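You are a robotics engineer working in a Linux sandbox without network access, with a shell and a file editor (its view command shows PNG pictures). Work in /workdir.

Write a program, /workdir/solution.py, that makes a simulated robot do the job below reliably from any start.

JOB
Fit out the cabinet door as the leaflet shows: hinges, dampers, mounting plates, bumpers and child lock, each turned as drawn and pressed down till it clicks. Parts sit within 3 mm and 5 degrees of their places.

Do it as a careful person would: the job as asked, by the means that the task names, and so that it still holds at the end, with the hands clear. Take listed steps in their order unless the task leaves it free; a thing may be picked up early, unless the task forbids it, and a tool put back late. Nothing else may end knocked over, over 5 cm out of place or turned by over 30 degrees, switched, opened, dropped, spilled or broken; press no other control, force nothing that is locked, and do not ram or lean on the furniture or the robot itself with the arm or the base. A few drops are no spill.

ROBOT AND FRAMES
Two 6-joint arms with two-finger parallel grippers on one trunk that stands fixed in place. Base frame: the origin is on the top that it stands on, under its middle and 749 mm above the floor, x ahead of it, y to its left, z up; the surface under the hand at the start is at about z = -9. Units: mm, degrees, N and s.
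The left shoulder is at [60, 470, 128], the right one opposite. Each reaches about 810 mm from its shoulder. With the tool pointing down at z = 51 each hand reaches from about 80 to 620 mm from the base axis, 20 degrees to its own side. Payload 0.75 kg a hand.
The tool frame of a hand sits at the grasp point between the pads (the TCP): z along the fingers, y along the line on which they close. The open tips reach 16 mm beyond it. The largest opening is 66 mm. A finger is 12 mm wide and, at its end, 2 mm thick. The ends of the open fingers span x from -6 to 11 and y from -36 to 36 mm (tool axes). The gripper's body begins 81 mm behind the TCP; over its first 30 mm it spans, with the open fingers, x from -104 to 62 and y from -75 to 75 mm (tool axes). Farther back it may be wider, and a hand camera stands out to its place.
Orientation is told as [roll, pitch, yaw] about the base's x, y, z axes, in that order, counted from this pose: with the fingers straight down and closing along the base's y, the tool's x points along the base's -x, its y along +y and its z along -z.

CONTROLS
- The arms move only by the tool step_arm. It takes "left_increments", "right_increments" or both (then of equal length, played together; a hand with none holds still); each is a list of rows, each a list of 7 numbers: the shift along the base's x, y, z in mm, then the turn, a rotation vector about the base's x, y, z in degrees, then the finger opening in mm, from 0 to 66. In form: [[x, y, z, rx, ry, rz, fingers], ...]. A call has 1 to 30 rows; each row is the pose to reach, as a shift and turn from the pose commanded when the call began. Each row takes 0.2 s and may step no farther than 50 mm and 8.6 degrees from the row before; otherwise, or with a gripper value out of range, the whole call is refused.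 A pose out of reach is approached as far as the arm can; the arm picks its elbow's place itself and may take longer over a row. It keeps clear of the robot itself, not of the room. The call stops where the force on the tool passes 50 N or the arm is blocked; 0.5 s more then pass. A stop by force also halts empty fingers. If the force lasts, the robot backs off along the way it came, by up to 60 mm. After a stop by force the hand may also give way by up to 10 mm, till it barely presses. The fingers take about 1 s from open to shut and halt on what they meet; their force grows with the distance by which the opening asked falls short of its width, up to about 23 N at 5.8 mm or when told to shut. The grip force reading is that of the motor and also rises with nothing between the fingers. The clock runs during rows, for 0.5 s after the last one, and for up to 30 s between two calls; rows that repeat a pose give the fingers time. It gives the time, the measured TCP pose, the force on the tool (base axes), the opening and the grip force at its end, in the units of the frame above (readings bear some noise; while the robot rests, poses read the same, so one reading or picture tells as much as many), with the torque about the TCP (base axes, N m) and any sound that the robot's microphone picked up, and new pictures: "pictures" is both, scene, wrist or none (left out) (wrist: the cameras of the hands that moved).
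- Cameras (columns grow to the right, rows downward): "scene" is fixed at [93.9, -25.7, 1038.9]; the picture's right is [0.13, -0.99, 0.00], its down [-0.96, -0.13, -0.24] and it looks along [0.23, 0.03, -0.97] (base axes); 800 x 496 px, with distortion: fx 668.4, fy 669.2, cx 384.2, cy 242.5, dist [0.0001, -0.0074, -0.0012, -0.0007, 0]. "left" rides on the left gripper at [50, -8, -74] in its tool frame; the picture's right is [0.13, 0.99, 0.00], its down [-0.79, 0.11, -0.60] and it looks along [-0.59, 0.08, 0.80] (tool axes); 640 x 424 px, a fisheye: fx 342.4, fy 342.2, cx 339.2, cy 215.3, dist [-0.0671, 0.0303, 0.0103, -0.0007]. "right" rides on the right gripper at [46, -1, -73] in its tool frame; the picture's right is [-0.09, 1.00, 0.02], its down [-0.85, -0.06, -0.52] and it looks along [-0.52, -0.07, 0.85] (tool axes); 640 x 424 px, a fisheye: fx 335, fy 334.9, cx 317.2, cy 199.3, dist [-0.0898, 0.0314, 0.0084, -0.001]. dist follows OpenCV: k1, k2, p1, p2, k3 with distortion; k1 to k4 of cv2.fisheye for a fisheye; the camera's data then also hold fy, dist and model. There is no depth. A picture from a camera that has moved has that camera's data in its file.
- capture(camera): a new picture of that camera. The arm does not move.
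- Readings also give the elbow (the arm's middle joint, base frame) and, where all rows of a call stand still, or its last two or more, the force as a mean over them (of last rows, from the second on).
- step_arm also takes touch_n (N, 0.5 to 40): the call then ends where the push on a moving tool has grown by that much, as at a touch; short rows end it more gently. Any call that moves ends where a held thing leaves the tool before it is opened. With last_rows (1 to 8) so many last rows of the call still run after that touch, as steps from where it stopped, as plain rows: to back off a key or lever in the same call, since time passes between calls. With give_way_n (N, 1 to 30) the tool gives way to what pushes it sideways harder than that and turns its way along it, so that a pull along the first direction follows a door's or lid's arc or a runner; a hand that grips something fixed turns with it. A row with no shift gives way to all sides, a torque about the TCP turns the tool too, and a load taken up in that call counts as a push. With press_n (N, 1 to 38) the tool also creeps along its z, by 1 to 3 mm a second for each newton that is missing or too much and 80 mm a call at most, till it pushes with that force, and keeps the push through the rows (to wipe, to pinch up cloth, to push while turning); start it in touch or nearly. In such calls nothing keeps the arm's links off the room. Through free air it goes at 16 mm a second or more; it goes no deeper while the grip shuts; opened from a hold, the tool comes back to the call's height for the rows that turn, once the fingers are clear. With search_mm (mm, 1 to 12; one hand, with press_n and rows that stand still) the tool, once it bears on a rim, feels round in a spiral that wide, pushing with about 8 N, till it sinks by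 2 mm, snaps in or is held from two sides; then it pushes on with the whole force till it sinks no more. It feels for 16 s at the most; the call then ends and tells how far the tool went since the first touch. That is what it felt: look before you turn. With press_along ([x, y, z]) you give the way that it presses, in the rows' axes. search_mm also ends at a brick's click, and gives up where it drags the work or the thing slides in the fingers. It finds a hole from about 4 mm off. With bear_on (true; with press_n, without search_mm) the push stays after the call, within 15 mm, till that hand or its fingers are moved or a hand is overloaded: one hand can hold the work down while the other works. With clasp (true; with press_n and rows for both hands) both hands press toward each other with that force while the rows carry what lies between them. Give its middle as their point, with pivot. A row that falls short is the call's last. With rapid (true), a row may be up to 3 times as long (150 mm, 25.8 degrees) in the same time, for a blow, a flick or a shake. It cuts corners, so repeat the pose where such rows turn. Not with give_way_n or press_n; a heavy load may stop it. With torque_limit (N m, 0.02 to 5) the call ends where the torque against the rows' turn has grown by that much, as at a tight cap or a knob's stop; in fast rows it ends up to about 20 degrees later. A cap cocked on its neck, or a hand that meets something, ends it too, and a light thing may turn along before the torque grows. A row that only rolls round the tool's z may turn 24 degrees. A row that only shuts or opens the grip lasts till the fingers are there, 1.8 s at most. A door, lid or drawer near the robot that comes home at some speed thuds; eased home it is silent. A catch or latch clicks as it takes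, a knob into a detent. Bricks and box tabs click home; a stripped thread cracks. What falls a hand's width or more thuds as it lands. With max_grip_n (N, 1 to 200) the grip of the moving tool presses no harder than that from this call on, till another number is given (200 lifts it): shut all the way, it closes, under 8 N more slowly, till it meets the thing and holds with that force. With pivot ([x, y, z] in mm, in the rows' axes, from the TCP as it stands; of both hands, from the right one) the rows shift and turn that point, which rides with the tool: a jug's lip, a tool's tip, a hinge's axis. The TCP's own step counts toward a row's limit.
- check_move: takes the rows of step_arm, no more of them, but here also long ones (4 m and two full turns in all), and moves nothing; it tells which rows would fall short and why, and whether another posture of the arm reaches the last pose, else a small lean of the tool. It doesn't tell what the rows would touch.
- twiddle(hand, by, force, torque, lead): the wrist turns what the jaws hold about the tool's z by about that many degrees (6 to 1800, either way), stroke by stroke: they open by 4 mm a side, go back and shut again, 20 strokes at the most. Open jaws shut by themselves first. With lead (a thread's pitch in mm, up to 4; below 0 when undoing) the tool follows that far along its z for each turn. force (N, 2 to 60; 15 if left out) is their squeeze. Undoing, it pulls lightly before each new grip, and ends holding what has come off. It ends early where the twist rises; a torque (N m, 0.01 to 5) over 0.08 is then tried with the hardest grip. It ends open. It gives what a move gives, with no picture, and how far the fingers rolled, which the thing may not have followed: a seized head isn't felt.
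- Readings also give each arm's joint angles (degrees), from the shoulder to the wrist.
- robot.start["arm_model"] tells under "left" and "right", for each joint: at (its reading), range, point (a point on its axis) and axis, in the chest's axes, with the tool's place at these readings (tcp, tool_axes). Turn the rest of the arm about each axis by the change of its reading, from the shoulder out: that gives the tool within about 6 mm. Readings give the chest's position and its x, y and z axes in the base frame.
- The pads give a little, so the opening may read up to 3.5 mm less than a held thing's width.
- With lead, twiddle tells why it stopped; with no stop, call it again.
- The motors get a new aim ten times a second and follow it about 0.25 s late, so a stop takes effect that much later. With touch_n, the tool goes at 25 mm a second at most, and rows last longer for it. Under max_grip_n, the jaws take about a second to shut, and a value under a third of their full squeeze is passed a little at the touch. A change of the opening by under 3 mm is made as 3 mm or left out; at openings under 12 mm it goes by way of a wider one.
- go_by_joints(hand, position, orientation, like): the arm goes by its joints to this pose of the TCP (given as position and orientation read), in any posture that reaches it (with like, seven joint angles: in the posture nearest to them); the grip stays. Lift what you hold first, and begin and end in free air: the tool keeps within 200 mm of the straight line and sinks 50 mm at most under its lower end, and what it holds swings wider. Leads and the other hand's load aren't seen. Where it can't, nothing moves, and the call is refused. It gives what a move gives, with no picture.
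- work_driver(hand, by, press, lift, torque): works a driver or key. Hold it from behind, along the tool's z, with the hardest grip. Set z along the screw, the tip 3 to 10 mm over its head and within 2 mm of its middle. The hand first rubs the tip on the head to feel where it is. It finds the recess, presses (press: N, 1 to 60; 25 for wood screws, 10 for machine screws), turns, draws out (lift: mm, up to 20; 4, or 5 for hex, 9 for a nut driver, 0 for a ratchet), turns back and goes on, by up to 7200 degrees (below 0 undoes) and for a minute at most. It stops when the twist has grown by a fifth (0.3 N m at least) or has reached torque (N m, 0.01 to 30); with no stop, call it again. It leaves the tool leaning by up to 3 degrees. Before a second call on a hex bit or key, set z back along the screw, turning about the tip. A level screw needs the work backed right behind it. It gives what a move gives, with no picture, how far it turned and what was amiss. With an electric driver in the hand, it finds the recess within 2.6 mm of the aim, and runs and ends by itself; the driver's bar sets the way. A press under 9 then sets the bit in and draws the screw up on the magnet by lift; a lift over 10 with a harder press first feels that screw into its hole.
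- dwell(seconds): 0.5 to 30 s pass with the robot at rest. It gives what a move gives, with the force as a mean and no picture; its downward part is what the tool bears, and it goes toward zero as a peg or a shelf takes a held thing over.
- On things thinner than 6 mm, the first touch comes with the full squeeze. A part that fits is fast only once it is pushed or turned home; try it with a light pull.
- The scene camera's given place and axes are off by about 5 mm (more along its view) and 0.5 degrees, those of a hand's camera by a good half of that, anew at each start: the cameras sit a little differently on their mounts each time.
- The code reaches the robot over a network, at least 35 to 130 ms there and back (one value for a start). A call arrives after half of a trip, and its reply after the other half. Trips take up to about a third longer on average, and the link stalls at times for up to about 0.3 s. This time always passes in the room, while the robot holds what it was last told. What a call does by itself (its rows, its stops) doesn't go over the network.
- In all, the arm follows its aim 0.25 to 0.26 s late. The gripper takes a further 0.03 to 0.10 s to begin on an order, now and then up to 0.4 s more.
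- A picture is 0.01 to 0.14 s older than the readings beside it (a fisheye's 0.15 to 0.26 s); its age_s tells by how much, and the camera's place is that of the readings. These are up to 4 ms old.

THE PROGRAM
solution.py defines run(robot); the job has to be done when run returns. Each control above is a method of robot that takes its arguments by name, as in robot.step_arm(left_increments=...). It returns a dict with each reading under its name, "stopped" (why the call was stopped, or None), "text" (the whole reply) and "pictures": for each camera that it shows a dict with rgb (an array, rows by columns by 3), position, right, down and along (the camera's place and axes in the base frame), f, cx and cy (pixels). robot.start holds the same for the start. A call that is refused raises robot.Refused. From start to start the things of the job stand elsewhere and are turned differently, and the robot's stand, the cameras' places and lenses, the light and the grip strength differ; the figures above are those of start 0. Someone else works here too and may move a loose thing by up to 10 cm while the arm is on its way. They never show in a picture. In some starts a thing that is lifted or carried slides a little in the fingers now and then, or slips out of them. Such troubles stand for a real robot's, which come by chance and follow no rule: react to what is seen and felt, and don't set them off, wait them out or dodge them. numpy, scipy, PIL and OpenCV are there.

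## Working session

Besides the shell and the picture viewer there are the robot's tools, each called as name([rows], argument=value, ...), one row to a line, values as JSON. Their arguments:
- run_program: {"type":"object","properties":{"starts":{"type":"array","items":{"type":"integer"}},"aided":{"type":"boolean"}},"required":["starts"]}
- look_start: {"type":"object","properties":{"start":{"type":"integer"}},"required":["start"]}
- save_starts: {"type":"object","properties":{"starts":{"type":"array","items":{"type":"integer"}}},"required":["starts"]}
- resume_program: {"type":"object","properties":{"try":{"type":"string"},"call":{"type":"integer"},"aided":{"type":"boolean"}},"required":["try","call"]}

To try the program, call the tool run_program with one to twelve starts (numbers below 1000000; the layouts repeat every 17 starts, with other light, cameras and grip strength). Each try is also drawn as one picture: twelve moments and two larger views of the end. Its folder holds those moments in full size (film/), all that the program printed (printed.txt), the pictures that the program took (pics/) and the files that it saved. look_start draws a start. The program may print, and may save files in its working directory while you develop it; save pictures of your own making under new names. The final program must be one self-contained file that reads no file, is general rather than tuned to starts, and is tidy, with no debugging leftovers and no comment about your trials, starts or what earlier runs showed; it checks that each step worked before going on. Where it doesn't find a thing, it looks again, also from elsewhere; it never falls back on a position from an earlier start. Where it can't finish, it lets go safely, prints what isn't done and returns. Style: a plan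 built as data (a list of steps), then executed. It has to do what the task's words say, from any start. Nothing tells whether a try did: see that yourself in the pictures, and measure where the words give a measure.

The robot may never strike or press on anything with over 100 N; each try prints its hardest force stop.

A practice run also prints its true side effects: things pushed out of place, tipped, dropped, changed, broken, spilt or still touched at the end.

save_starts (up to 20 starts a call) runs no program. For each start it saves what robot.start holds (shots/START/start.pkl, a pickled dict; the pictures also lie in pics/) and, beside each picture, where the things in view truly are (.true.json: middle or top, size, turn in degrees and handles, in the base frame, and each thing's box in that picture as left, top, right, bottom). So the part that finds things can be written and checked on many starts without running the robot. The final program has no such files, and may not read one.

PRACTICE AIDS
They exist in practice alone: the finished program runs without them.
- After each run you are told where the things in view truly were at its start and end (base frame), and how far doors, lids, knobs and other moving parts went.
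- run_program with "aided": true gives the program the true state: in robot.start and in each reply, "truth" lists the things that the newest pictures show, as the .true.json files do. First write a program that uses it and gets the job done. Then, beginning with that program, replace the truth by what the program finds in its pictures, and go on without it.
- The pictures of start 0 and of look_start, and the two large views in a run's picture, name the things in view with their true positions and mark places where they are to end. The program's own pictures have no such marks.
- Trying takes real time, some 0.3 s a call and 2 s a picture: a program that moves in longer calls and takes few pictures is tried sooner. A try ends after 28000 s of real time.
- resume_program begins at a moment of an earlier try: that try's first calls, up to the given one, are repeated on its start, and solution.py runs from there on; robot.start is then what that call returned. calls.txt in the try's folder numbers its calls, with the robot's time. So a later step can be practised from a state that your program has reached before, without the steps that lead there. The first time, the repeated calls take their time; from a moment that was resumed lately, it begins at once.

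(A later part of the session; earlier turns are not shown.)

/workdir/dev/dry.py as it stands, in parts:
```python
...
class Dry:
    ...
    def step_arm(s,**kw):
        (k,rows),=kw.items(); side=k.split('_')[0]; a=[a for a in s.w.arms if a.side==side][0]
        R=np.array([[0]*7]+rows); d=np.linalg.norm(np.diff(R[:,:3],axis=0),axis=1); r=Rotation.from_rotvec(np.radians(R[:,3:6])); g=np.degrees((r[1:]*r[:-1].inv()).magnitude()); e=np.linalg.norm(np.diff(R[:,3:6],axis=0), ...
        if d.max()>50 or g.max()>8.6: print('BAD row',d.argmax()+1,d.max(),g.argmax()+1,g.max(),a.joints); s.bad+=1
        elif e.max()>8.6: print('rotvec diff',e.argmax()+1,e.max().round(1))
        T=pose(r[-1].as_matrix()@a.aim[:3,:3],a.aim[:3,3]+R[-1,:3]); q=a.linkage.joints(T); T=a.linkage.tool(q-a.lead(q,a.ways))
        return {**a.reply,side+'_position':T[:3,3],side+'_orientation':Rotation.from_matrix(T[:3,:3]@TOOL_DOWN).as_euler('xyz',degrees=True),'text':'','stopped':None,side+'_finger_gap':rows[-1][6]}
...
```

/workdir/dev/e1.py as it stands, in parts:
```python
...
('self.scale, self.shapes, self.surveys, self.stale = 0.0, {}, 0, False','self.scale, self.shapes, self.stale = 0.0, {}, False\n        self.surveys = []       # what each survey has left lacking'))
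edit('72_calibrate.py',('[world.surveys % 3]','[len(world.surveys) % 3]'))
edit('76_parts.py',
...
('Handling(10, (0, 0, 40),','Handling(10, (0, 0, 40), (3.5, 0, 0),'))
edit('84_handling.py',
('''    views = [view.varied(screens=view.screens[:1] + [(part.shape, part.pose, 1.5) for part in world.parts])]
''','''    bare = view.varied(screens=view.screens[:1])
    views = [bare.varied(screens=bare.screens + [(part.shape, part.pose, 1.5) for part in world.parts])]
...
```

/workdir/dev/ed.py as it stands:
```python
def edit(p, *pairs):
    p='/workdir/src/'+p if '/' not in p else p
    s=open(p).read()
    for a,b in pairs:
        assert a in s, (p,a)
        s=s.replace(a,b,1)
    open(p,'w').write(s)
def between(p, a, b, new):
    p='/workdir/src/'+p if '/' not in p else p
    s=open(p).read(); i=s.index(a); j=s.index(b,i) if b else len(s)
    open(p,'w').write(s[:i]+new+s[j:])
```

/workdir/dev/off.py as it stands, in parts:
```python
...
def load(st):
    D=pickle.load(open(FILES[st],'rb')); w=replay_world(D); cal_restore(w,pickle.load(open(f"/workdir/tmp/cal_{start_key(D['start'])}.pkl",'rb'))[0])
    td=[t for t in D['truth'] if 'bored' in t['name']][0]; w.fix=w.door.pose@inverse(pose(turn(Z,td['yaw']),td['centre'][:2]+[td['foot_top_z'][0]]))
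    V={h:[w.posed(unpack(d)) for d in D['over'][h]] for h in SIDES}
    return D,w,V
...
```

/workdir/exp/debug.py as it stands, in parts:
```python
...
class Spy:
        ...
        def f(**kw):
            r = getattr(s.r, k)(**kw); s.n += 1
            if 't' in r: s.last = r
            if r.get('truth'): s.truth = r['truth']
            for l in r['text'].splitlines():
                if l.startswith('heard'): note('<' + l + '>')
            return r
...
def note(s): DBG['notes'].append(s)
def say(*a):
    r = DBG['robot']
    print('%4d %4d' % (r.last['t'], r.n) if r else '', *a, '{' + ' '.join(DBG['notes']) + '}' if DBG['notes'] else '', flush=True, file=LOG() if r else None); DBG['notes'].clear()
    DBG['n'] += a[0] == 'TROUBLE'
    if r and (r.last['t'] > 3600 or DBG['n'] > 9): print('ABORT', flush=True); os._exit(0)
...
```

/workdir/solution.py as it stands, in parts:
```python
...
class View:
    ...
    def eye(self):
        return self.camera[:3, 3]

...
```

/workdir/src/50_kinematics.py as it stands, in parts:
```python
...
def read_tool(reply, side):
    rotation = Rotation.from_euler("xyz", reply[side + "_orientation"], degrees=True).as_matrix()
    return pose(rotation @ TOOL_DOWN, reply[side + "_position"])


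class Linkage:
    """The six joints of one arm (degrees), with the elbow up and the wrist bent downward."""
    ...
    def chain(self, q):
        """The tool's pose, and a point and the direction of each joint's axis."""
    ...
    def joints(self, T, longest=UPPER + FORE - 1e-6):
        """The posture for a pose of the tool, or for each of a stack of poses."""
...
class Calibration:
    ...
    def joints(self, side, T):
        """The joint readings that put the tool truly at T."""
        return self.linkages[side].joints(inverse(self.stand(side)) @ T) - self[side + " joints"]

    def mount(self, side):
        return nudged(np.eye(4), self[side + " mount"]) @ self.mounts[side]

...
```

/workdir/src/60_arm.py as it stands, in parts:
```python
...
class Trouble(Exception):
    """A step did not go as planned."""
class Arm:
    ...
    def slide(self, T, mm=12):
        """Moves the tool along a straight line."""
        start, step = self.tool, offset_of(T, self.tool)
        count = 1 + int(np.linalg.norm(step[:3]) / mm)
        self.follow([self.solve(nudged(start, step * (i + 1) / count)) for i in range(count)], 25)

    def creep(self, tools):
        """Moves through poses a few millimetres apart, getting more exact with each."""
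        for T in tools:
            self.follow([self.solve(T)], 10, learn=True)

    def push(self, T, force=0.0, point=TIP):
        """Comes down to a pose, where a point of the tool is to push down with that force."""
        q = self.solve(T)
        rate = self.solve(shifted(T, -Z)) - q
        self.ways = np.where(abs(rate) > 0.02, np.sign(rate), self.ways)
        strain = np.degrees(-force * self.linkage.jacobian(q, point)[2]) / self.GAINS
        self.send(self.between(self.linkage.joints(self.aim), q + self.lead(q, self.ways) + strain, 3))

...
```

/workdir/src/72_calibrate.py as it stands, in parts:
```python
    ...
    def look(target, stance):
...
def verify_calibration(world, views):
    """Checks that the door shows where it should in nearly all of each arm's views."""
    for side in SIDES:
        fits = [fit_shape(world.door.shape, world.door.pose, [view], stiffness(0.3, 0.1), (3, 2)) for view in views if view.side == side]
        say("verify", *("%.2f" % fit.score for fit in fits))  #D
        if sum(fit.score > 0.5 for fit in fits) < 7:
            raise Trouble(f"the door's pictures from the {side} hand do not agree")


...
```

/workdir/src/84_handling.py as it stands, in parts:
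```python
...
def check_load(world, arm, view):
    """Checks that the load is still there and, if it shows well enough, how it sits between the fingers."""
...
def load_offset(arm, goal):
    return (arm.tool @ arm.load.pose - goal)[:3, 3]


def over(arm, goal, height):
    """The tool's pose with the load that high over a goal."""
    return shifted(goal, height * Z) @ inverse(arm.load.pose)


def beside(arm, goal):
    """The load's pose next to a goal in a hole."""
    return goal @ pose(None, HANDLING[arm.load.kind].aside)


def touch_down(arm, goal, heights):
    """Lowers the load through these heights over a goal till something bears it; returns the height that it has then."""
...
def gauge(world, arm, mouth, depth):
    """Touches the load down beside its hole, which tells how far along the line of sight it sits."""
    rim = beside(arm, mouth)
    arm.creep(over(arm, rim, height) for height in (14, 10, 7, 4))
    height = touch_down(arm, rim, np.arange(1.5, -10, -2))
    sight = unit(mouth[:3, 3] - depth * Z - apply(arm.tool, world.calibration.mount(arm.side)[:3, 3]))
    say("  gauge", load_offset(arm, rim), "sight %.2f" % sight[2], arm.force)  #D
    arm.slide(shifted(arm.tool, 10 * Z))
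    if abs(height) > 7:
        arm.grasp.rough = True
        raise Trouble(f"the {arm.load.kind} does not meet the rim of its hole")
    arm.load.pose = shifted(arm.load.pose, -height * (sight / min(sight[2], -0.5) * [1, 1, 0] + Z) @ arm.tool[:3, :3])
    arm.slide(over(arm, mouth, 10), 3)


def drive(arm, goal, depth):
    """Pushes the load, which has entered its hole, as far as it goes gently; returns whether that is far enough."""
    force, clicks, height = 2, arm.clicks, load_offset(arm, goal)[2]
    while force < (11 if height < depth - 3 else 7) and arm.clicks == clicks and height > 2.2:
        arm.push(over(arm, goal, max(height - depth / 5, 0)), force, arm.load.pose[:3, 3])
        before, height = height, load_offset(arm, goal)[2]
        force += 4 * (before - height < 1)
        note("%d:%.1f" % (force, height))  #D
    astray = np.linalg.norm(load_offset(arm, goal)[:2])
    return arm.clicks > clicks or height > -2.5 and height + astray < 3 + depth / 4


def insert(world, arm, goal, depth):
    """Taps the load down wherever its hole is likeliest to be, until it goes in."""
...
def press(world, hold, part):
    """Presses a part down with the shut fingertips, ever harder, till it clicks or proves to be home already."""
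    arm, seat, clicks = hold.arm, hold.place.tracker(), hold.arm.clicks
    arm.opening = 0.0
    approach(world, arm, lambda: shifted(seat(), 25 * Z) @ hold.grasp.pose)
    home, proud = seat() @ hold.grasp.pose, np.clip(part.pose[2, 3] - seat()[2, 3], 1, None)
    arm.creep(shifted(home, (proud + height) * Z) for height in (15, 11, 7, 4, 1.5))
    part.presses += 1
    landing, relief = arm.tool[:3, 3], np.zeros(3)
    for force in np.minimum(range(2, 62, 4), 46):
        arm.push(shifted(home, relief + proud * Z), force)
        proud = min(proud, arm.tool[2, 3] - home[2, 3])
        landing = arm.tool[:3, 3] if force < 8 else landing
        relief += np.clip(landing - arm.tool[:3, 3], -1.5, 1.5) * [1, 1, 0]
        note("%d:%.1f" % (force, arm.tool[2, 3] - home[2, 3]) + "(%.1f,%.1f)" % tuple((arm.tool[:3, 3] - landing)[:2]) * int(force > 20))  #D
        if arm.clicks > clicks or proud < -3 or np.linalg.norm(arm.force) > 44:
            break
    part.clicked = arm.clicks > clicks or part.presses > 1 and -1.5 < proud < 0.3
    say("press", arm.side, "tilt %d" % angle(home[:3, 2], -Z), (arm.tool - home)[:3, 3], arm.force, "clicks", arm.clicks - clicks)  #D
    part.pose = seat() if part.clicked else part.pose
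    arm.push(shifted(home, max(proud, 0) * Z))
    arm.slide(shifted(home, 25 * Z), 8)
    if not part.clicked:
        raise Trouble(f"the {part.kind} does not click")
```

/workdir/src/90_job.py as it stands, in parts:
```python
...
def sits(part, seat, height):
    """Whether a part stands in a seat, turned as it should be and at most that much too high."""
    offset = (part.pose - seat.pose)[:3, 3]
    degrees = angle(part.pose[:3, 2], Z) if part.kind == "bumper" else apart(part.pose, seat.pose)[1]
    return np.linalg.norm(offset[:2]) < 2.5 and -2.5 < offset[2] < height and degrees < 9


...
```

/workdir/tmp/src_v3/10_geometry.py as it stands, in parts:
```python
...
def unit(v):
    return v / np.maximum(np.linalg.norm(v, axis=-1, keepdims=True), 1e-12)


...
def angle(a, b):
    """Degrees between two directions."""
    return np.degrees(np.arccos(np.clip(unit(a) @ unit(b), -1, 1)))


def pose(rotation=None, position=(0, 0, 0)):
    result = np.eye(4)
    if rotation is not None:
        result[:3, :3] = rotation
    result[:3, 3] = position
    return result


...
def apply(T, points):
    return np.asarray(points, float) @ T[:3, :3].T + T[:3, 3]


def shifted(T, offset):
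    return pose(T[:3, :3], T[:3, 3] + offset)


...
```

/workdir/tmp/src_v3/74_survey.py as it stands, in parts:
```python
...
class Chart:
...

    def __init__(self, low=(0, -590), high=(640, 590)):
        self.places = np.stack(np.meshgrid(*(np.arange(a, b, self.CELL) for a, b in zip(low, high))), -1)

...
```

```bash
cd /workdir/dev && cat > e30.py <<'E'
from ed import *
edit('72_calibrate.py',
('''        if sum(fit.score > 0.5 for fit in fits) < 7:
''','''        if sum(fit.score > 0.5 for fit in fits) < 7 or abs(world.calibration[side + " mount"]).max() > 1.2:
'''),
('''"""Checks that the door shows where it should in nearly all of each arm's views."""''','''"""Checks that the door shows where it should in nearly all of each arm's views, as the fingers do."""'))
between('84_handling.py','def gauge(','def insert(','''def gauge(world, arm, mouth, depth):
    """Touches the load down beside its hole, which tells how far along the line of sight it sits."""
    rim = beside(arm, mouth)
    arm.creep(over(arm, rim, height) for height in (14, 10, 7, 4))
    height, touch = touch_down(arm, rim, np.arange(1.5, -10, -2)), arm.tool
    sight = unit(mouth[:3, 3] - depth * Z - apply(touch, world.calibration.mount(arm.side)[:3, 3]))
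    say("  gauge", load_offset(arm, rim), "sight %.2f" % sight[2], arm.force)  #D
    arm.slide(shifted(touch, 10 * Z))
    if abs(height) > 2:
        check_load(world, arm, world.look(arm))
        height = (touch @ arm.load.pose - rim)[2, 3]
    if abs(height) > 7:
        arm.grasp.rough = True
        raise Trouble(f"the {arm.load.kind} does not meet the rim of its hole")
    arm.load.pose = shifted(arm.load.pose, -height * (sight / min(sight[2], -0.5) * LEVEL + Z) @ touch[:3, :3])
    arm.slide(over(arm, mouth, 10), 3)


def drive(arm, goal, depth):
    """Pushes the load, which has entered its hole, as far as it goes gently; returns whether that is far enough.

    It bears slightly towards -y, because a plate's channel is open on the other side."""
    force, clicks, offset, relief = 2, arm.clicks, load_offset(arm, goal), np.zeros(3)
    while force < (11 if offset[2] < depth - 3 else 7) and arm.clicks == clicks and offset[2] > 2.2:
        height = max(offset[2] - depth / 6, 0)
        bearing = -0.025 * (depth - height) * goal[:3, 1]
        arm.push(over(arm, shifted(goal, bearing + relief), height), force, arm.load.pose[:3, 3])
        before, offset = offset, load_offset(arm, goal) - bearing
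        force += 4 * (before[2] - offset[2] < 1)
        if np.linalg.norm(offset[:2]) > 1:
            relief = np.clip(relief - 0.5 * offset * LEVEL, -2.5, 2.5)
        note("%d:%.1f(%.1f,%.1f)" % (force, offset[2], *(offset @ goal[:3, :2])))  #D
    return arm.clicks > clicks or -2.5 < offset[2] < 2.5 + depth / 4 and np.linalg.norm(offset[:2]) < 3


''')
edit('84_handling.py',
('''drive(arm, shifted(goal, load_offset(arm, goal) * [1, 1, 0]), depth)''','''drive(arm, shifted(goal, (offset + load_offset(arm, goal) * LEVEL) / 2), depth)'''),
('''-1.5, 1.5) * [1, 1, 0]''','''-1.5, 1.5) * LEVEL'''),
('''    part.clicked = arm.clicks > clicks or part.presses > 1 and -1.5 < proud < 0.3
    say("press", arm.side, "tilt %d" % angle(home[:3, 2], -Z), (arm.tool - home)[:3, 3], arm.force, "clicks", arm.clicks - clicks)  #D
    part.pose = seat() if part.clicked else part.pose
    arm.push(shifted(home, max(proud, 0) * Z))
    arm.slide(shifted(home, 25 * Z), 8)
''','''    say("press", arm.side, "tilt %d" % angle(home[:3, 2], -Z), (arm.tool - home)[:3, 3], arm.force, "clicks", arm.clicks - clicks)  #D
    arm.push(shifted(home, max(proud, 0) * Z))
    if arm.clicks > clicks or part.presses > 1 and -1.5 < proud < 0.3:
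        part.pose, part.clicked = seat(), True
    arm.slide(shifted(home, 25 * Z), 8)
'''))
E
python3 e30.py; cd ..; sed -n 1,40p src/10_geometry.py; grep -n "\[1, 1, 0\]" src/*; grep -B3 -A6 "does not click" runs/021_start148/log.txt | cut -c1-330
```

```text
import collections
import contextlib
import copy
import functools
import itertools
from dataclasses import dataclass, field, replace
from typing import Callable

import cv2
import numpy as np
from scipy.spatial import ConvexHull
from scipy.spatial.transform import Rotation

# ---------------------------------------------------------------- geometry

X, Y, Z = np.eye(3)


def unit(v):
    return v / np.maximum(np.linalg.norm(v, axis=-1, keepdims=True), 1e-12)


def turn(axis, degrees):
    """Rotation matrix about an axis."""
    return cv2.Rodrigues(np.asarray(axis, float) * np.radians(degrees))[0]


def rotvec(rotation):
    """Rotation vector, in radians."""
    return Rotation.from_matrix(rotation).as_rotvec()


def angle(a, b):
    """Degrees between two directions."""
    return np.degrees(np.arccos(np.clip(unit(a) @ unit(b), -1, 1)))


def pose(rotation=None, position=(0, 0, 0)):
    result = np.eye(4)
    if rotation is not None:
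src/84_handling.py:131:    arm.load.pose = shifted(arm.load.pose, -height * (sight / min(sight[2], -0.5) * [1, 1, 0] + Z) @ arm.tool[:3, :3])
src/84_handling.py:165:        if sunk and drive(arm, shifted(goal, load_offset(arm, goal) * [1, 1, 0]), depth):
src/84_handling.py:205:        relief += np.clip(landing - arm.tool[:3, 3], -1.5, 1.5) * [1, 1, 0]
 510  327   down [0.1 0.5 1.1] [-0.7  0.3  7.5] clicks 0 {2:1.1}
 534  343 examine [504. -15.  45.] hinge 4 1 0.63/129/157 up [-0.  0.  1.] off [-0.2 -0.4 -0.2  0.1 -0.2  0.6] {d 0.85/402 0.5 l 0.55/11 1.3 r 0.89/49 0.7}
 568  370 press right tilt 20 [-1.6 -1.5  1. ] [-5.3 -3.  31.2] clicks 0 {d 0.94/63 0.8 r 0.85/34 0.4 d 0.86/62 0.6 r 0.83/27 0.7 2:1.6 6:1.9 10:2.6 14:1.2 18:1.7 22:1.4(-0.1,-1.0) 26:1.1(0.0,-0.4) 30:1.2(-1.2,-0.4) 34:1.2(-1.3,-0.1) 38:1.2(-1.2,0.2) 42:1.0(-1.1,0.5) 46:1.2(-1.7,0.6) 46:1.2(-1.7,0.5) 46:1.0(-1.2,0.5) 46:1.0(-0.9
 578  373 TROUBLE the hinge does not click {<heard: snap>}
 596  385 examine [504. -14.  45.] hinge 4 1 0.62/109/140 up [-0.  0.  1.] off [ 0.1 -0.3 -0.9  0.2  0.  -1. ] {d 0.83/387 1.1 l 0.60/15 0.8 r 0.86/47 0.5}
 629  411 press right tilt 19 [-2.  -1.4 -0.4] [-16.1 -16.3  31.6] clicks 0 {d 0.92/72 0.5 r 0.86/18 0.9 d 0.92/64 0.6 m7 2:0.7 6:0.5 10:0.3 14:-0.1 18:-0.2 22:-0.3(-1.6,-0.9) 26:-0.2(-1.2,-0.8) 30:-0.3(-1.1,-0.6) 34:-0.4(-0.8,-0.3) 38:-0.4(-0.8,-0.2) 42:-0.5(-0.7,-0.0) 46:-0.5(-0.8,0.1) 46:-0.5(-0.8,0.0) 46:-0.5(-0.6,0.2) 46:-0
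 639  414 ===== fit the first damper 
 671  429 examine [281. 292.  25.] damper 4 1 0.60/47/58 up [-0.  0.  1.] off [-0.1 -0.4 -0.1 -0.6 -0.2  0.1] {d 0.80/186 0.7 l 0.79/304 0.5}
 671  429 plan L24 (283,293)up+0+0+1 t10^ o7 c0.2 > SEAT t9^ o7 c0.2 
 680  435 pick 0.64/21 [ 0.1  0.2  0.   0.1 -0.1  0.3] {d 0.86/75 0.4 l 0.87/76 0.4 d 0.84/49 0.4 l 0.83/69 0.6}  File "/workdir/dev/e30.py", line 56
    '''))
    ^
SyntaxError: unterminated triple-quoted string literal (detected at line 56)
```

```bash
cd /workdir && python3 - <<'E'
import re,glob
rows=[]
for f in sorted(glob.glob('runs/019_*/log.txt')+glob.glob('runs/021_*/log.txt')):
    out=[]
    for l in open(f):
        m=re.search(r'press (\w+) tilt (\d+) \[(.*?)\] \[(.*?)\] clicks (\d)',l)
        if m:
            fs=re.findall(r' (\d+):(-?\d+\.\d)',l); F=[float(x) for x in m[4].split()]
            out.append('%s/%d(%d)%s'%(fs[-1][0],F[2],(F[0]**2+F[1]**2)**.5,'' if m[5]!='0' else '!'))
    print(f[5:17],' '.join(out))
E
```

```text
019_start121 
019_start122 6/8(1) 6/7(0) 10/12(6) 10/14(1) 26/26(0) 22/24(6) 6/11(3) 2/2(6) 6/10(2)
019_start126 10/12(3) 14/13(2) 10/12(2) 14/14(6) 22/24(0) 6/6(6) 6/7(0) 6/7(0) 6/11(0)
019_start127 38/32(17)! 26/25(2) 22/18(2) 26/22(1) 14/15(1) 14/16(3) 10/14(2) 26/26(1)
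019_start131 10/11(6) 26/21(19) 6/6(2) 2/5(1) 26/22(9) 26/23(2) 6/9(1) 2/8(7) 14/15(4)
019_start134 6/10(3) 10/11(4) 26/26(3)
019_start135 
019_start137 6/8(1) 38/34(9)!
021_start133 18/21(1) 14/17(2) 22/21(8) 14/17(3) 14/16(2) 34/30(5) 10/14(4) 6/6(5) 6/8(6)
021_start138 10/13(1) 14/16(1) 2/8(9) 26/27(2) 22/22(0) 22/26(3) 6/10(0) 6/14(4)
021_start139 
021_start147 2/2(7) 10/14(1) 10/12(3) 22/25(3) 26/25(2) 26/26(0) 6/9(3) 26/25(1)
021_start148 26/24(1) 46/31(6)! 46/31(22)! 14/14(3) 10/11(2) 30/30(1) 34/27(7) 34/29(3) 30/28(1) 26/26(7)
021_start151 22/27(6) 26/22(5) 30/28(3) 22/21(7) 6/12(7) 6/10(7) 14/19(1) 10/11(2) 22/25(5)
021_start152 14/15(3) 26/27(5) 6/11(4) 6/7(1) 30/20(6) 18/18(3) 2/5(4) 10/12(0)
021_start154 6/8(0) 18/19(1) 26/23(3) 30/26(7) 10/13(3) 6/7(4) 2/5(1) 6/9(1)
```

```bash
cd /workdir && sed -n 352,374p runs/021_start148/calls.txt | cut -c1-260; ls runs/021_start148 | grep -v pkl; ls exp
```

```text
352 545.5 s step_arm
353 546.8 s step_arm
354 548.2 s step_arm
355 549.5 s step_arm
356 550.7 s step_arm
357 552.1 s step_arm
358 553.5 s step_arm
359 554.9 s step_arm
360 556.3 s step_arm
361 557.7 s step_arm
362 559.1 s step_arm
363 560.5 s step_arm
364 561.9 s step_arm
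365 563.3 s step_arm
366 564.7 s step_arm
367 566.1 s step_arm
368 566.9 s step_arm
369 567.7 s step_arm
370 568.5 s step_arm
371 574.2 s step_arm
372 577.6 s step_arm
373 578.8 s step_arm
374 581.6 s step_arm
calls.txt
film
film.png
log.txt
pics
printed.txt
solution.py
collect.py
common.py
debug.py
phys.py
phys2.py
selfc.py
```

```bash
cd /workdir/dev && python3 - <<'E'
s=open('e30.py').read()
s=s.replace('''as the fingers do."""'))''','''as the fingers do."""\'\'\'))''')
s+='''edit('10_geometry.py',('X, Y, Z = np.eye(3)\\n','X, Y, Z = np.eye(3)\\nLEVEL = X + Y\\n'))\n'''
open('e30.py','w').write(s)
E
python3 e30.py && cd .. && sed -n 1,68p src/50_kinematics.py && cat src/*.py | grep -v '#D$' > solution.py && cat >> solution.py <<'E'


def run(robot):
    np.set_printoptions(precision=2, suppress=True, linewidth=200)
    L = Linkage("right")
    r = robot.start
    for i in range(14):
        T = read_tool(r, "right"); q = L.joints(T); F = np.array(r["right_wrist_force"]); M = np.array(r["right_ft_torque"])
        _, P, A = L.chain(q)
        tau = ((np.cross(T[:3, 3] - P, F) / 1000 + M) * A).sum(1)
        print(T[:3, 3], q, F, M, tau, [l for l in r["text"].splitlines() if l.startswith("heard")], r["stopped"])
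        if r["stopped"]: break
        r = robot.step_arm(right_increments=[[0, 0, -2, 0, 0, 0, 0]] * 2)
E
```

```text
# ---------------------------------------------------------------- arm model and its calibration

SIDES = {"left": -1.0, "right": 1.0}
TOOL_DOWN = np.diag([-1.0, 1.0, -1.0])


def read_tool(reply, side):
    rotation = Rotation.from_euler("xyz", reply[side + "_orientation"], degrees=True).as_matrix()
    return pose(rotation @ TOOL_DOWN, reply[side + "_position"])


class Linkage:
    """The six joints of one arm (degrees), with the elbow up and the wrist bent downward."""

    UPPER, FORE, HAND, SPAN, CRANK = 305.9, 300.0, 199.8, 600.2, 11.3
    LOW = np.array([-100, -45, 27, -125, 14, -168.0])
    HIGH = np.array([89, 66, 166, 125, 119, 168.0])
    FOOT_TOP, FOOT_BERTHS = -66.0, [((0, 0, 200), 152), ((-30, 0, 93), 202)]

    def __init__(self, side):
        self.sign = SIDES[side]
        self.shoulder = np.array([60, -470 * self.sign, 128.0])

    def chain(self, q):
        """The tool's pose, and a point and the direction of each joint's axis."""
        waist = turn(Z, self.sign * q[0])
        elbow = self.shoulder + waist @ turn(Y, q[1] + self.CRANK)[:, 2] * self.UPPER
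        forearm = waist @ turn(Y, q[1] + q[2]) @ turn(Z, self.sign * q[3])
        wrist = elbow + forearm[:, 2] * self.FORE
        hand = forearm @ turn(Y, q[4]) @ turn(Z, self.sign * q[5])
        points = [self.shoulder, self.shoulder, elbow, wrist, wrist, wrist]
        axes = [self.sign * Z, waist[:, 1], waist[:, 1], self.sign * forearm[:, 2], forearm[:, 1], self.sign * hand[:, 2]]
        return pose(hand, wrist + hand[:, 2] * self.HAND), np.array(points), np.array(axes)

    def tool(self, q):
        return self.chain(q)[0]

    def jacobian(self, q, point=(0, 0, 0)):
        """Millimetres and degrees that a point of the tool moves for a degree of each joint."""
        T, points, axes = self.chain(q)
        return np.c_[np.radians(np.cross(axes, apply(T, point) - points)), axes].T

    def joints(self, T, longest=UPPER + FORE - 1e-6):
        """The posture for a pose of the tool, or for each of a stack of poses."""
        x, y, z = (T[..., :3, 3] - T[..., :3, 2] * self.HAND - self.shoulder).T
        reach = np.clip(np.sqrt(x * x + y * y + z * z), 50, longest)
        bend = np.arccos((reach ** 2 - self.UPPER ** 2 - self.FORE ** 2) / (2 * self.UPPER * self.FORE))
        lift = np.arccos((reach ** 2 + self.UPPER ** 2 - self.FORE ** 2) / (2 * self.UPPER * reach))
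        waist, upper = np.arctan2(y, x), np.arctan2(np.hypot(x, y), z) - lift
        hand = Rotation.from_euler("ZY", np.stack([waist, upper + bend], -1)).inv().as_matrix() @ T[..., :3, :3]
        roll, spin = np.arctan2(hand[..., 1, 2], hand[..., 0, 2]), np.arctan2(hand[..., 2, 1], -hand[..., 2, 0])
        pitch = np.arccos(np.clip(hand[..., 2, 2], -1, 1))
        angles = np.stack([self.sign * waist, upper, bend, self.sign * roll, pitch, self.sign * spin], -1)
        return np.degrees(angles) + [0, -self.CRANK, self.CRANK, 0, 0, 0]

    def margin(self, q):
        """Degrees left to the nearest limit, or till a point of the hand comes too near the arm's own foot."""
        upper, fore = (Rotation.from_euler("Y", q[..., 1:2] + bend, degrees=True) for bend in (self.CRANK, q[..., 2:3]))
        hand = fore * Rotation.from_euler("ZYZ", q[..., 3:], degrees=True)
        wrist = upper.apply(self.UPPER * Z) + fore.apply(self.FORE * Z) - self.FOOT_TOP * Z
        rooms = [np.linalg.norm(np.maximum(wrist + hand.apply(point), (-np.inf, -np.inf, 0)), axis=-1) - berth
                 for point, berth in self.FOOT_BERTHS]
        return np.minimum(np.minimum(q - self.LOW, self.HIGH - q).min(-1), np.min(rooms, axis=0) / 3)


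@dataclass
class Sighting:
    """A slab's pose in a hand camera, measured at one posture and assumed scale."""
```

resume_program(try="021_start148", call=362, aided=true)

```text
start 148: the program ran to its end; ended at 573 s after 14 calls; force stops 0; side effects: dr hinge1 is still touched; picture: runs/022_start148/film.png
truly, at the start (base frame, mm): bored cabinet door middle [403.0, 64.0, 5.0], turned -82.0 degrees; cup hinge middle [361.0, 346.0, 46.0], turned -88.0 degrees; cup hinge middle [434.0, -216.0, 46.0], turned -83.0 degrees; hinge damper middle [288.0, 293.0, 24.0], turned 111.0 degrees; hinge damper middle [530.0, -218.0, 3.0], turned 16.0 degrees; mounting plate middle [277.0, 369.0, 45.0], turned 94.0 degrees; mounting plate middle [375.0, -270.0, 45.0], turned 91.0 degrees; door bumper middle [430.0, 346.0, 1.0], turned 71.0 degrees; door bumper middle [332.0, -126.0, 1.0], turned 41.0 degrees; child lock middle [295.0, -269.0, 34.0], turned -85.0 degrees; second hinge board middle [367.0, -222.0, 12.0], turned -85.0 degrees; door leaflet middle [640.0, 24.0, 121.0], turned -84.0 degrees; first hinge board middle [293.0, 344.0, 12.0], turned -88.0 degrees
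truly, at the end (base frame, mm): bored cabinet door middle [403.0, 64.0, 6.0], turned -82.0 degrees; cup hinge middle [486.0, 167.0, 43.0], turned -81.0 degrees; cup hinge middle [510.0, -13.0, 43.0], turned -83.0 degrees; hinge damper middle [288.0, 293.0, 24.0], turned 111.0 degrees; hinge damper middle [530.0, -218.0, 3.0], turned 16.0 degrees; mounting plate middle [277.0, 369.0, 45.0], turned 94.0 degrees; mounting plate middle [375.0, -270.0, 45.0], turned 91.0 degrees; door bumper middle [430.0, 346.0, 1.0], turned 71.0 degrees; door bumper middle [332.0, -126.0, 1.0], turned 41.0 degrees; child lock middle [295.0, -269.0, 34.0], turned -85.0 degrees; door leaflet middle [640.0, 24.0, 121.0], turned -84.0 degrees; second hinge board middle [367.0, -222.0, 12.0], turned -85.0 degrees; first hinge board middle [293.0, 344.0, 12.0], turned -88.0 degrees
[515.2 -13.7 102.4] [44.95 52.6  32.31  0.41 74.27 91.37] [12.8 13.4 22.7] [ 0.03  0.1  -0.1 ] [  0.16 -15.06 -11.31   0.2   -5.02   0.13] [] None
[515.4 -13.4 102.2] [44.95 52.6  32.38  0.41 74.11 91.38] [12.8 13.4 22.9] [ 0.02  0.11 -0.07] [  0.19 -15.18 -11.38   0.2   -5.03   0.1 ] [] None
[515.4 -13.2 102. ] [44.94 52.49 32.66  0.51 73.84 91.37] [11.9 13.  25.6] [ 0.    0.14 -0.05] [  0.43 -16.87 -12.22   0.29  -5.02   0.08] [] None
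[515.9 -13.4 101.7] [44.89 52.41 32.88  0.53 73.59 91.32] [10.8 12.6 26.5] [ 0.01  0.16 -0.07] [  0.74 -17.43 -12.4    0.41  -4.88   0.11] [] None
[515.8 -11.8 101.2] [44.97 52.25 33.39  0.62 72.84 91.3 ] [13.  14.4 25.2] [-0.03  0.11 -0.03] [  0.58 -16.71 -12.44   0.29  -5.35   0.05] ['heard: snap'] None
[515.8 -11.8 101.1] [44.97 52.08 33.76  0.62 72.54 91.3 ] [11.1 14.2 27.5] [-0.01  0.13 -0.04] [  1.35 -18.16 -13.09   0.56  -5.25   0.07] [] None
[515.8 -11.8 101.1] [44.97 51.92 34.09  0.62 72.27 91.3 ] [12.3 13.4 28.9] [ 0.    0.22 -0.03] [  0.44 -19.01 -13.62   0.36  -5.35   0.09] [] None
[515.8 -11.8 101.1] [44.97 51.76 34.42  0.62 72.   91.3 ] [12.  12.5 30. ] [0.01 0.18 0.01] [  0.21 -19.73 -13.95   0.26  -5.32   0.04] [] None
[515.8 -11.8 101. ] [44.97 51.76 34.44  0.62 71.98 91.3 ] [11.3 12.  31.1] [-0.02  0.13 -0.02] [  0.27 -20.44 -14.24   0.23  -5.26   0.05] [] None
[515.7 -11.8 101. ] [44.98 51.57 34.83  0.61 71.68 91.31] [11.1 11.9 33.4] [-0.04  0.19 -0.02] [  0.32 -21.86 -15.04   0.28  -5.34   0.06] [] None
[515.7 -11.8 101. ] [44.98 51.41 35.15  0.61 71.42 91.31] [ 9.1 10.1 34.5] [-0.05  0.16 -0.01] [  0.42 -22.51 -15.04   0.28  -4.95   0.04] [] None
[515.7 -11.8 100.9] [44.98 51.41 35.18  0.61 71.4  91.31] [-2.  -0.5 32.1] [0.05 0.16 0.01] [  0.7  -20.62 -11.64   0.41  -2.     0.05] [] None
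[515.7 -11.8 100.9] [44.98 51.41 35.18  0.61 71.4  91.31] [ 2.4  3.6 34.4] [-0.01  0.2   0.01] [  0.55 -22.2  -13.44   0.36  -3.21   0.04] [] None
[515.7 -11.7 100.9] [44.98 51.44 35.11  0.61 71.43 91.32] [ 5.4  6.1 39.7] [-0.07  0.27  0.  ] [  0.3  -25.64 -15.98   0.31  -4.24   0.06] [] None
```

```bash
cd /workdir/dev && cat > e31.py <<'E'
from ed import *
edit('84_handling.py',('for force in np.minimum(range(2, 62, 4), 46):','for force in range(2, 64, 4):'),('np.linalg.norm(arm.force) > 44','np.linalg.norm(arm.force) > 42'))
edit('74_survey.py',('low=(0, -590), high=(640, 590)','low=(0, -560), high=(640, 560)'))
E
python3 e31.py; cd ..; ./build.sh dev; sed -n '/^def press/,$p' src/84_handling.py; python3 -m pyflakes solution.py 2>&1 | head; df -h /workdir | tail -1
```

```text
2350 solution.py
def press(world, hold, part):
    """Presses a part down with the shut fingertips, ever harder, till it clicks or proves to be home already."""
    arm, seat, clicks = hold.arm, hold.place.tracker(), hold.arm.clicks
    arm.opening = 0.0
    approach(world, arm, lambda: shifted(seat(), 25 * Z) @ hold.grasp.pose)
    home, proud = seat() @ hold.grasp.pose, np.clip(part.pose[2, 3] - seat()[2, 3], 1, None)
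    arm.creep(shifted(home, (proud + height) * Z) for height in (15, 11, 7, 4, 1.5))
    part.presses += 1
    landing, relief = arm.tool[:3, 3], np.zeros(3)
    for force in range(2, 64, 4):
        arm.push(shifted(home, relief + proud * Z), force)
        proud = min(proud, arm.tool[2, 3] - home[2, 3])
        landing = arm.tool[:3, 3] if force < 8 else landing
        relief += np.clip(landing - arm.tool[:3, 3], -1.5, 1.5) * LEVEL
        note("%d:%.1f" % (force, arm.tool[2, 3] - home[2, 3]) + "(%.1f,%.1f)" % tuple((arm.tool[:3, 3] - landing)[:2]) * int(force > 20))  #D
        if arm.clicks > clicks or proud < -3 or np.linalg.norm(arm.force) > 42:
            break
    say("press", arm.side, "tilt %d" % angle(home[:3, 2], -Z), (arm.tool - home)[:3, 3], arm.force, "clicks", arm.clicks - clicks)  #D
    arm.push(shifted(home, max(proud, 0) * Z))
    if arm.clicks > clicks or part.presses > 1 and -1.5 < proud < 0.3:
        part.pose, part.clicked = seat(), True
    arm.slide(shifted(home, 25 * Z), 8)
    if not part.clicked:
        raise Trouble(f"the {part.kind} does not click")


python3.13: No module named pyflakes
/dev/vda        252G  5.9G   76G   8% /
```

run_program(starts=[153,156,157,158,159,162,163,166], aided=true)

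```text
start 153: the program ran to its end; ended at 2533 s after 1593 calls; force stops 0; side effects: dr plate1 is still touched; picture: runs/023_start153/film.png
truly, at the start (base frame, mm): bored cabinet door middle [350.0, 55.0, 2.0], turned -88.0 degrees; cup hinge middle [399.0, 335.0, 45.0], turned -104.0 degrees; cup hinge middle [445.0, -239.0, 45.0], turned -90.0 degrees; hinge damper middle [347.0, 231.0, 4.0], turned 121.0 degrees; hinge damper middle [415.0, -120.0, 0.0], turned -98.0 degrees; mounting plate middle [348.0, 369.0, 43.0], turned 58.0 degrees; mounting plate middle [383.0, -257.0, 43.0], turned 88.0 degrees; door bumper middle [317.0, 461.0, -2.0], turned 47.0 degrees; door bumper middle [331.0, -342.0, -2.0], turned -40.0 degrees; child lock middle [202.0, -246.0, 5.0], turned -102.0 degrees; second hinge board middle [375.0, -239.0, 10.0], turned -90.0 degrees; first hinge board middle [331.0, 351.0, 10.0], turned -104.0 degrees; door leaflet middle [626.0, -29.0, 114.0], turned -82.0 degrees
truly, at the end (base frame, mm): bored cabinet door middle [349.0, 55.0, 2.0], turned -88.0 degrees; cup hinge middle [444.0, 153.0, 42.0], turned -88.0 degrees; cup hinge middle [452.0, -34.0, 42.0], turned -88.0 degrees; hinge damper middle [432.0, 153.0, 21.0], turned -87.0 degrees; hinge damper middle [440.0, -35.0, 21.0], turned -89.0 degrees; mounting plate middle [470.0, 155.0, 63.0], turned -88.0 degrees; mounting plate middle [189.0, -520.0, 35.0], turned 70.0 degrees; door bumper middle [317.0, 461.0, -2.0], turned 47.0 degrees; door bumper middle [331.0, -342.0, -2.0], turned -40.0 degrees; child lock middle [202.0, -246.0, 5.0], turned -102.0 degrees; first hinge board middle [331.0, 351.0, 10.0], turned -104.0 degrees;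 second hinge board middle [375.0, -239.0, 10.0], turned -90.0 degrees
fit the first mounting plate: the left arm stopped: stopped in row 13 (left hand): the held thing left the tool; the commanded pose is now the measured one
fit the first mounting plate: the plate has slipped out of the left hand
fit the second mounting plate: the plate has slid in the fingers
fit the second mounting plate: the plate has slipped out of the right hand
fit the second mounting plate: the fingers missed the plate
fit the second mounting plate: the plate has slid in the fingers
fit the second mounting plate: there is no place for the plate
fit the second mounting plate: there is no place for the plate
fit the second mounting plate: there is no place for the plate
fit the second mounting plate: there is no place for the plate
ABORT

start 156: the program ran to its end; ended at 2406 s after 1550 calls; force stops 0; side effects: none; picture: runs/023_start156/film.png
truly, at the start (base frame, mm): bored cabinet door middle [313.0, 44.0, 4.0], turned -3.0 degrees; cup hinge middle [387.0, 293.0, 46.0], turned -103.0 degrees; cup hinge middle [357.0, -220.0, 46.0], turned -82.0 degrees; hinge damper middle [217.0, 195.0, 3.0], turned -110.0 degrees; hinge damper middle [243.0, -391.0, 3.0], turned -28.0 degrees; mounting plate middle [348.0, 340.0, 44.0], turned 51.0 degrees; mounting plate middle [307.0, -258.0, 44.0], turned 108.0 degrees; door bumper middle [236.0, 276.0, 18.0], turned -75.0 degrees; door bumper middle [216.0, -136.0, 1.0], turned -166.0 degrees; child lock middle [184.0, -381.0, 7.0], turned 164.0 degrees; second hinge board middle [290.0, -228.0, 12.0], turned -84.0 degrees; door leaflet middle [599.0, 5.0, 122.0], turned -94.0 degrees; first hinge board middle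 [322.0, 308.0, 12.0], turned -103.0 degrees
truly, at the end (base frame, mm): bored cabinet door middle [312.0, 39.0, 4.0], turned -2.0 degrees; cup hinge middle [406.0, 130.0, 43.0], turned -2.0 degrees; cup hinge middle [225.0, 137.0, 43.0], turned -2.0 degrees; hinge damper middle [406.0, 119.0, 23.0], turned -2.0 degrees; hinge damper middle [224.0, 126.0, 23.0], turned -2.0 degrees; mounting plate middle [407.0, 156.0, 63.0], turned -3.0 degrees; mounting plate middle [226.0, 163.0, 63.0], turned -2.0 degrees; door bumper middle [175.0, -55.0, 15.0], turned -75.0 degrees; door bumper middle [441.0, -65.0, 15.0], turned 90.0 degrees; child lock middle [308.0, -47.0, 30.0], turned -2.0 degrees; first hinge board middle [322.0, 308.0, 12.0], turned -103.0 degrees; second hinge board middle [290.0, -228.0, 12.0], turned -84.0 degrees
fit the second damper: the damper has slid in the fingers
fit the second damper: the damper has slid in the fingers
fit the second damper: the damper has slid in the fingers
fit the second bumper: the bumper has been moved
fit the second bumper: the bumper is not where it was
The door is fitted out.

start 157: the program ran to its end; ended at 1568 s after 1071 calls; force stops 0; side effects: none; picture: runs/023_start157/film.png
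truly, at the start (base frame, mm): bored cabinet door middle [320.0, 14.0, 4.0], turned -88.0 degrees; cup hinge middle [336.0, 267.0, 44.0], turned -90.0 degrees; cup hinge middle [379.0, -280.0, 44.0], turned -90.0 degrees; hinge damper middle [369.0, 421.0, 2.0], turned 174.0 degrees; hinge damper middle [366.0, -174.0, 4.0], turned 170.0 degrees; mounting plate middle [283.0, 317.0, 42.0], turned 93.0 degrees; mounting plate middle [299.0, -339.0, 42.0], turned 73.0 degrees; door bumper middle [198.0, 220.0, 17.0], turned -66.0 degrees; door bumper middle [241.0, -232.0, 17.0], turned -24.0 degrees; child lock middle [334.0, -404.0, 6.0], turned 25.0 degrees; second hinge board middle [314.0, -280.0, 11.0], turned -90.0 degrees; first hinge board middle [272.0, 268.0, 11.0], turned -90.0 degrees
truly, at the end (base frame, mm): bored cabinet door middle [320.0, 14.0, 4.0], turned -88.0 degrees; cup hinge middle [407.0, 105.0, 41.0], turned -87.0 degrees; cup hinge middle [414.0, -70.0, 41.0], turned -88.0 degrees; hinge damper middle [397.0, 104.0, 22.0], turned -87.0 degrees; hinge damper middle [404.0, -70.0, 22.0], turned -88.0 degrees; mounting plate middle [431.0, 106.0, 61.0], turned -87.0 degrees; mounting plate middle [439.0, -69.0, 61.0], turned -88.0 degrees; door bumper middle [219.0, 138.0, 15.0], turned 72.0 degrees; door bumper middle [230.0, -118.0, 15.0], turned 99.0 degrees; child lock middle [237.0, 10.0, 29.0], turned -88.0 degrees; second hinge board middle [313.0, -280.0, 11.0], turned -90.0 degrees; first hinge board middle [271.0, 268.0, 11.0], turned -91.0 degrees
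The door is fitted out.

start 158: the program ran to its end; ended at 2350 s after 1596 calls; force stops 0; side effects: none; picture: runs/023_start158/film.png
truly, at the start (base frame, mm): bored cabinet door middle [379.0, 40.0, 3.0], turned -90.0 degrees; cup hinge middle [466.0, 365.0, 47.0], turned -82.0 degrees; cup hinge middle [432.0, -236.0, 47.0], turned -94.0 degrees; hinge damper middle [420.0, 214.0, 4.0], turned 91.0 degrees; hinge damper middle [361.0, -138.0, 32.0], turned 35.0 degrees; mounting plate middle [400.0, 388.0, 46.0], turned 78.0 degrees; mounting plate middle [369.0, -273.0, 46.0], turned 82.0 degrees; door bumper middle [523.0, 430.0, 0.0], turned 81.0 degrees; door bumper middle [489.0, -308.0, 0.0], turned 132.0 degrees; child lock middle [232.0, -348.0, 6.0], turned -31.0 degrees; second hinge board middle [360.0, -234.0, 12.0], turned -92.0 degrees; door leaflet middle [627.0, -59.0, 115.0], turned -93.0 degrees; first hinge board middle [395.0, 355.0, 12.0], turned -82.0 degrees
truly, at the end (base frame, mm): bored cabinet door middle [378.0, 40.0, 3.0], turned -90.0 degrees; cup hinge middle [479.0, 136.0, 44.0], turned -90.0 degrees; cup hinge middle [478.0, -57.0, 44.0], turned -90.0 degrees; hinge damper middle [468.0, 136.0, 23.0], turned -90.0 degrees; hinge damper middle [466.0, -57.0, 23.0], turned -90.0 degrees; mounting plate middle [506.0, 136.0, 66.0], turned -90.0 degrees; mounting plate middle [505.0, -57.0, 66.0], turned -90.0 degrees; door bumper middle [274.0, 182.0, 15.0], turned -127.0 degrees; door bumper middle [272.0, -101.0, 15.0], turned -30.0 degrees; child lock middle [287.0, 40.0, 31.0], turned -90.0 degrees; first hinge board middle [395.0, 355.0, 12.0], turned -82.0 degrees; second hinge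 board middle [360.0, -234.0, 12.0], turned -92.0 degrees
fit the second mounting plate: the plate does not go in
fit the second bumper: the bumper is not where it was
The door is fitted out.

start 159: the program ran to its end; ended at 1962 s after 1383 calls; force stops 0; side effects: none; picture: runs/023_start159/film.png
truly, at the start (base frame, mm): bored cabinet door middle [350.0, 85.0, 4.0], turned -82.0 degrees; cup hinge middle [406.0, 355.0, 45.0], turned -85.0 degrees; cup hinge middle [453.0, -193.0, 45.0], turned -87.0 degrees; hinge damper middle [193.0, 275.0, 7.0], turned -117.0 degrees; hinge damper middle [221.0, -335.0, 2.0], turned -41.0 degrees; mounting plate middle [319.0, 408.0, 44.0], turned 72.0 degrees; mounting plate middle [396.0, -226.0, 44.0], turned 96.0 degrees; door bumper middle [362.0, 453.0, 0.0], turned 69.0 degrees; door bumper middle [410.0, -90.0, 0.0], turned 82.0 degrees; child lock middle [499.0, -277.0, 32.0], turned -123.0 degrees; second hinge board middle [386.0, -198.0, 11.0], turned -85.0 degrees; first hinge board middle [338.0, 350.0, 11.0], turned -85.0 degrees
truly, at the end (base frame, mm): bored cabinet door middle [350.0, 85.0, 4.0], turned -82.0 degrees; cup hinge middle [430.0, 188.0, 42.0], turned -82.0 degrees; cup hinge middle [456.0, 9.0, 42.0], turned -81.0 degrees; hinge damper middle [420.0, 187.0, 22.0], turned -82.0 degrees; hinge damper middle [446.0, 7.0, 22.0], turned -84.0 degrees; mounting plate middle [455.0, 192.0, 63.0], turned -82.0 degrees; mounting plate middle [481.0, 13.0, 63.0], turned -81.0 degrees; door bumper middle [233.0, 202.0, 15.0], turned -117.0 degrees; door bumper middle [271.0, -61.0, 15.0], turned -158.0 degrees; child lock middle [265.0, 73.0, 30.0], turned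 -82.0 degrees; first hinge board middle [338.0, 350.0, 11.0], turned -85.0 degrees; second hinge board middle [386.0, -198.0, 11.0], turned -85.0 degrees
fit the second hinge: the left board has been moved
The door is fitted out.

start 162: the program ran to its end; ended at 1964 s after 1360 calls; force stops 0; side effects: none; picture: runs/023_start162/film.png
truly, at the start (base frame, mm): bored cabinet door middle [334.0, 38.0, 2.0], turned -83.0 degrees; cup hinge middle [387.0, 347.0, 43.0], turned -75.0 degrees; cup hinge middle [420.0, -217.0, 43.0], turned -76.0 degrees; hinge damper middle [218.0, 421.0, 2.0], turned 66.0 degrees; hinge damper middle [463.0, -140.0, 2.0], turned -7.0 degrees; mounting plate middle [312.0, 387.0, 41.0], turned 100.0 degrees; mounting plate middle [358.0, -289.0, 41.0], turned 91.0 degrees; door bumper middle [225.0, 234.0, -2.0], turned -110.0 degrees; door bumper middle [232.0, -242.0, -2.0], turned 115.0 degrees; child lock middle [237.0, -325.0, 4.0], turned 89.0 degrees; second hinge board middle [355.0, -233.0, 9.0], turned -76.0 degrees; first hinge board middle [322.0, 330.0, 9.0], turned -75.0 degrees
truly, at the end (base frame, mm): bored cabinet door middle [334.0, 38.0, 2.0], turned -83.0 degrees; cup hinge middle [417.0, 139.0, 40.0], turned -83.0 degrees; cup hinge middle [438.0, -41.0, 40.0], turned -83.0 degrees; hinge damper middle [406.0, 137.0, 20.0], turned -84.0 degrees; hinge damper middle [427.0, -42.0, 20.0], turned -83.0 degrees; mounting plate middle [442.0, 141.0, 61.0], turned -83.0 degrees; mounting plate middle [463.0, -38.0, 61.0], turned -83.0 degrees; door bumper middle [220.0, 158.0, 13.0], turned -30.0 degrees; door bumper middle [252.0, -106.0, 13.0], turned -49.0 degrees;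 child lock middle [249.0, 27.0, 27.0], turned -83.0 degrees; first hinge board middle [323.0, 330.0, 9.0], turned -75.0 degrees; second hinge board middle [355.0, -234.0, 9.0], turned -76.0 degrees
fit the second mounting plate: the plate has slid in the fingers
The door is fitted out.

start 163: the program ran to its end; ended at 774 s after 474 calls; force stops 0; side effects: none; picture: runs/023_start163/film.png
truly, at the start (base frame, mm): bored cabinet door middle [194.0, 27.0, 9.0], turned -98.0 degrees; cup hinge middle [350.0, 311.0, 48.0], turned -94.0 degrees; cup hinge middle [315.0, -230.0, 48.0], turned -92.0 degrees; hinge damper middle [400.0, 224.0, 9.0], turned -22.0 degrees; hinge damper middle [188.0, -331.0, 9.0], turned 171.0 degrees; mounting plate middle [296.0, 335.0, 47.0], turned 74.0 degrees; mounting plate middle [245.0, -288.0, 47.0], turned 104.0 degrees; door bumper middle [244.0, 412.0, 6.0], turned -14.0 degrees; door bumper middle [371.0, -283.0, 6.0], turned 24.0 degrees; child lock middle [179.0, -264.0, 36.0], turned -92.0 degrees; first hinge board middle [286.0, 314.0, 16.0], turned -93.0 degrees; second hinge board middle [252.0, -228.0, 16.0], turned -92.0 degrees
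truly, at the end (base frame, mm): bored cabinet door middle [194.0, 27.0, 9.0], turned -98.0 degrees; cup hinge middle [350.0, 311.0, 48.0], turned -94.0 degrees; cup hinge middle [315.0, -230.0, 48.0], turned -92.0 degrees; hinge damper middle [400.0, 224.0, 9.0], turned -22.0 degrees; hinge damper middle [188.0, -331.0, 9.0], turned 171.0 degrees; mounting plate middle [296.0, 335.0, 47.0], turned 74.0 degrees; mounting plate middle [245.0, -288.0, 47.0], turned 104.0 degrees; door bumper middle [371.0, -283.0, 6.0], turned 24.0 degrees; child lock middle [179.0, -264.0, 36.0], turned -92.0 degrees; second hinge board middle [252.0, -228.0, 16.0], turned -92.0 degrees; first hinge board middle [286.0, 314.0, 16.0], turned -93.0 degrees; door leaflet middle [539.0, -19.0, 127.0], turned -95.0 degrees
find the door and its parts: the right arm has no free way
find the door and its parts: the right arm has no free way
find the door and its parts: the right arm has no free way
find the door and its parts: the right arm has no free way
find the door and its parts: the right arm has no free way
find the door and its parts: the right arm has no free way
find the door and its parts: the right arm has no free way
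find the door and its parts: the right arm has no free way
find the door and its parts: the right arm has no free way
find the door and its parts: the right arm has no free way
ABORT

start 166: the program ran to its end; ended at 1952 s after 1362 calls; force stops 0; side effects: none; picture: runs/023_start166/film.png
truly, at the start (base frame, mm): bored cabinet door middle [399.0, 99.0, 9.0], turned -80.0 degrees; cup hinge middle [406.0, 367.0, 52.0], turned -91.0 degrees; cup hinge middle [479.0, -162.0, 52.0], turned -77.0 degrees; hinge damper middle [312.0, 256.0, 9.0], turned 107.0 degrees; hinge damper middle [445.0, -293.0, 9.0], turned 91.0 degrees; mounting plate middle [349.0, 392.0, 50.0], turned 81.0 degrees; mounting plate middle [425.0, -199.0, 50.0], turned 103.0 degrees; door bumper middle [209.0, 351.0, 5.0], turned -1.0 degrees; door bumper middle [309.0, -298.0, 5.0], turned -54.0 degrees; child lock middle [266.0, -185.0, 12.0], turned 103.0 degrees; second hinge board middle [411.0, -175.0, 17.0], turned -79.0 degrees; door leaflet middle [638.0, 135.0, 123.0], turned -85.0 degrees; first hinge board middle [337.0, 368.0, 17.0], turned -91.0 degrees
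truly, at the end (base frame, mm): bored cabinet door middle [399.0, 98.0, 9.0], turned -79.0 degrees; cup hinge middle [478.0, 208.0, 49.0], turned -79.0 degrees; cup hinge middle [512.0, 25.0, 49.0], turned -79.0 degrees; hinge damper middle [467.0, 206.0, 28.0], turned -79.0 degrees; hinge damper middle [501.0, 22.0, 28.0], turned -79.0 degrees; mounting plate middle [504.0, 213.0, 70.0], turned -82.0 degrees; mounting plate middle [538.0, 30.0, 70.0], turned -78.0 degrees; door bumper middle [274.0, 215.0, 21.0], turned -116.0 degrees; door bumper middle [324.0, -55.0, 21.0], turned -62.0 degrees; child lock middle [312.0, 82.0, 36.0], turned -79.0 degrees; first hinge board middle [337.0, 368.0, 17.0], turned -91.0 degrees; second hinge board middle [411.0, -175.0, 17.0], turned -79.0 degrees
fit the second hinge: the hinge has slid in the fingers
The door is fitted out.
```

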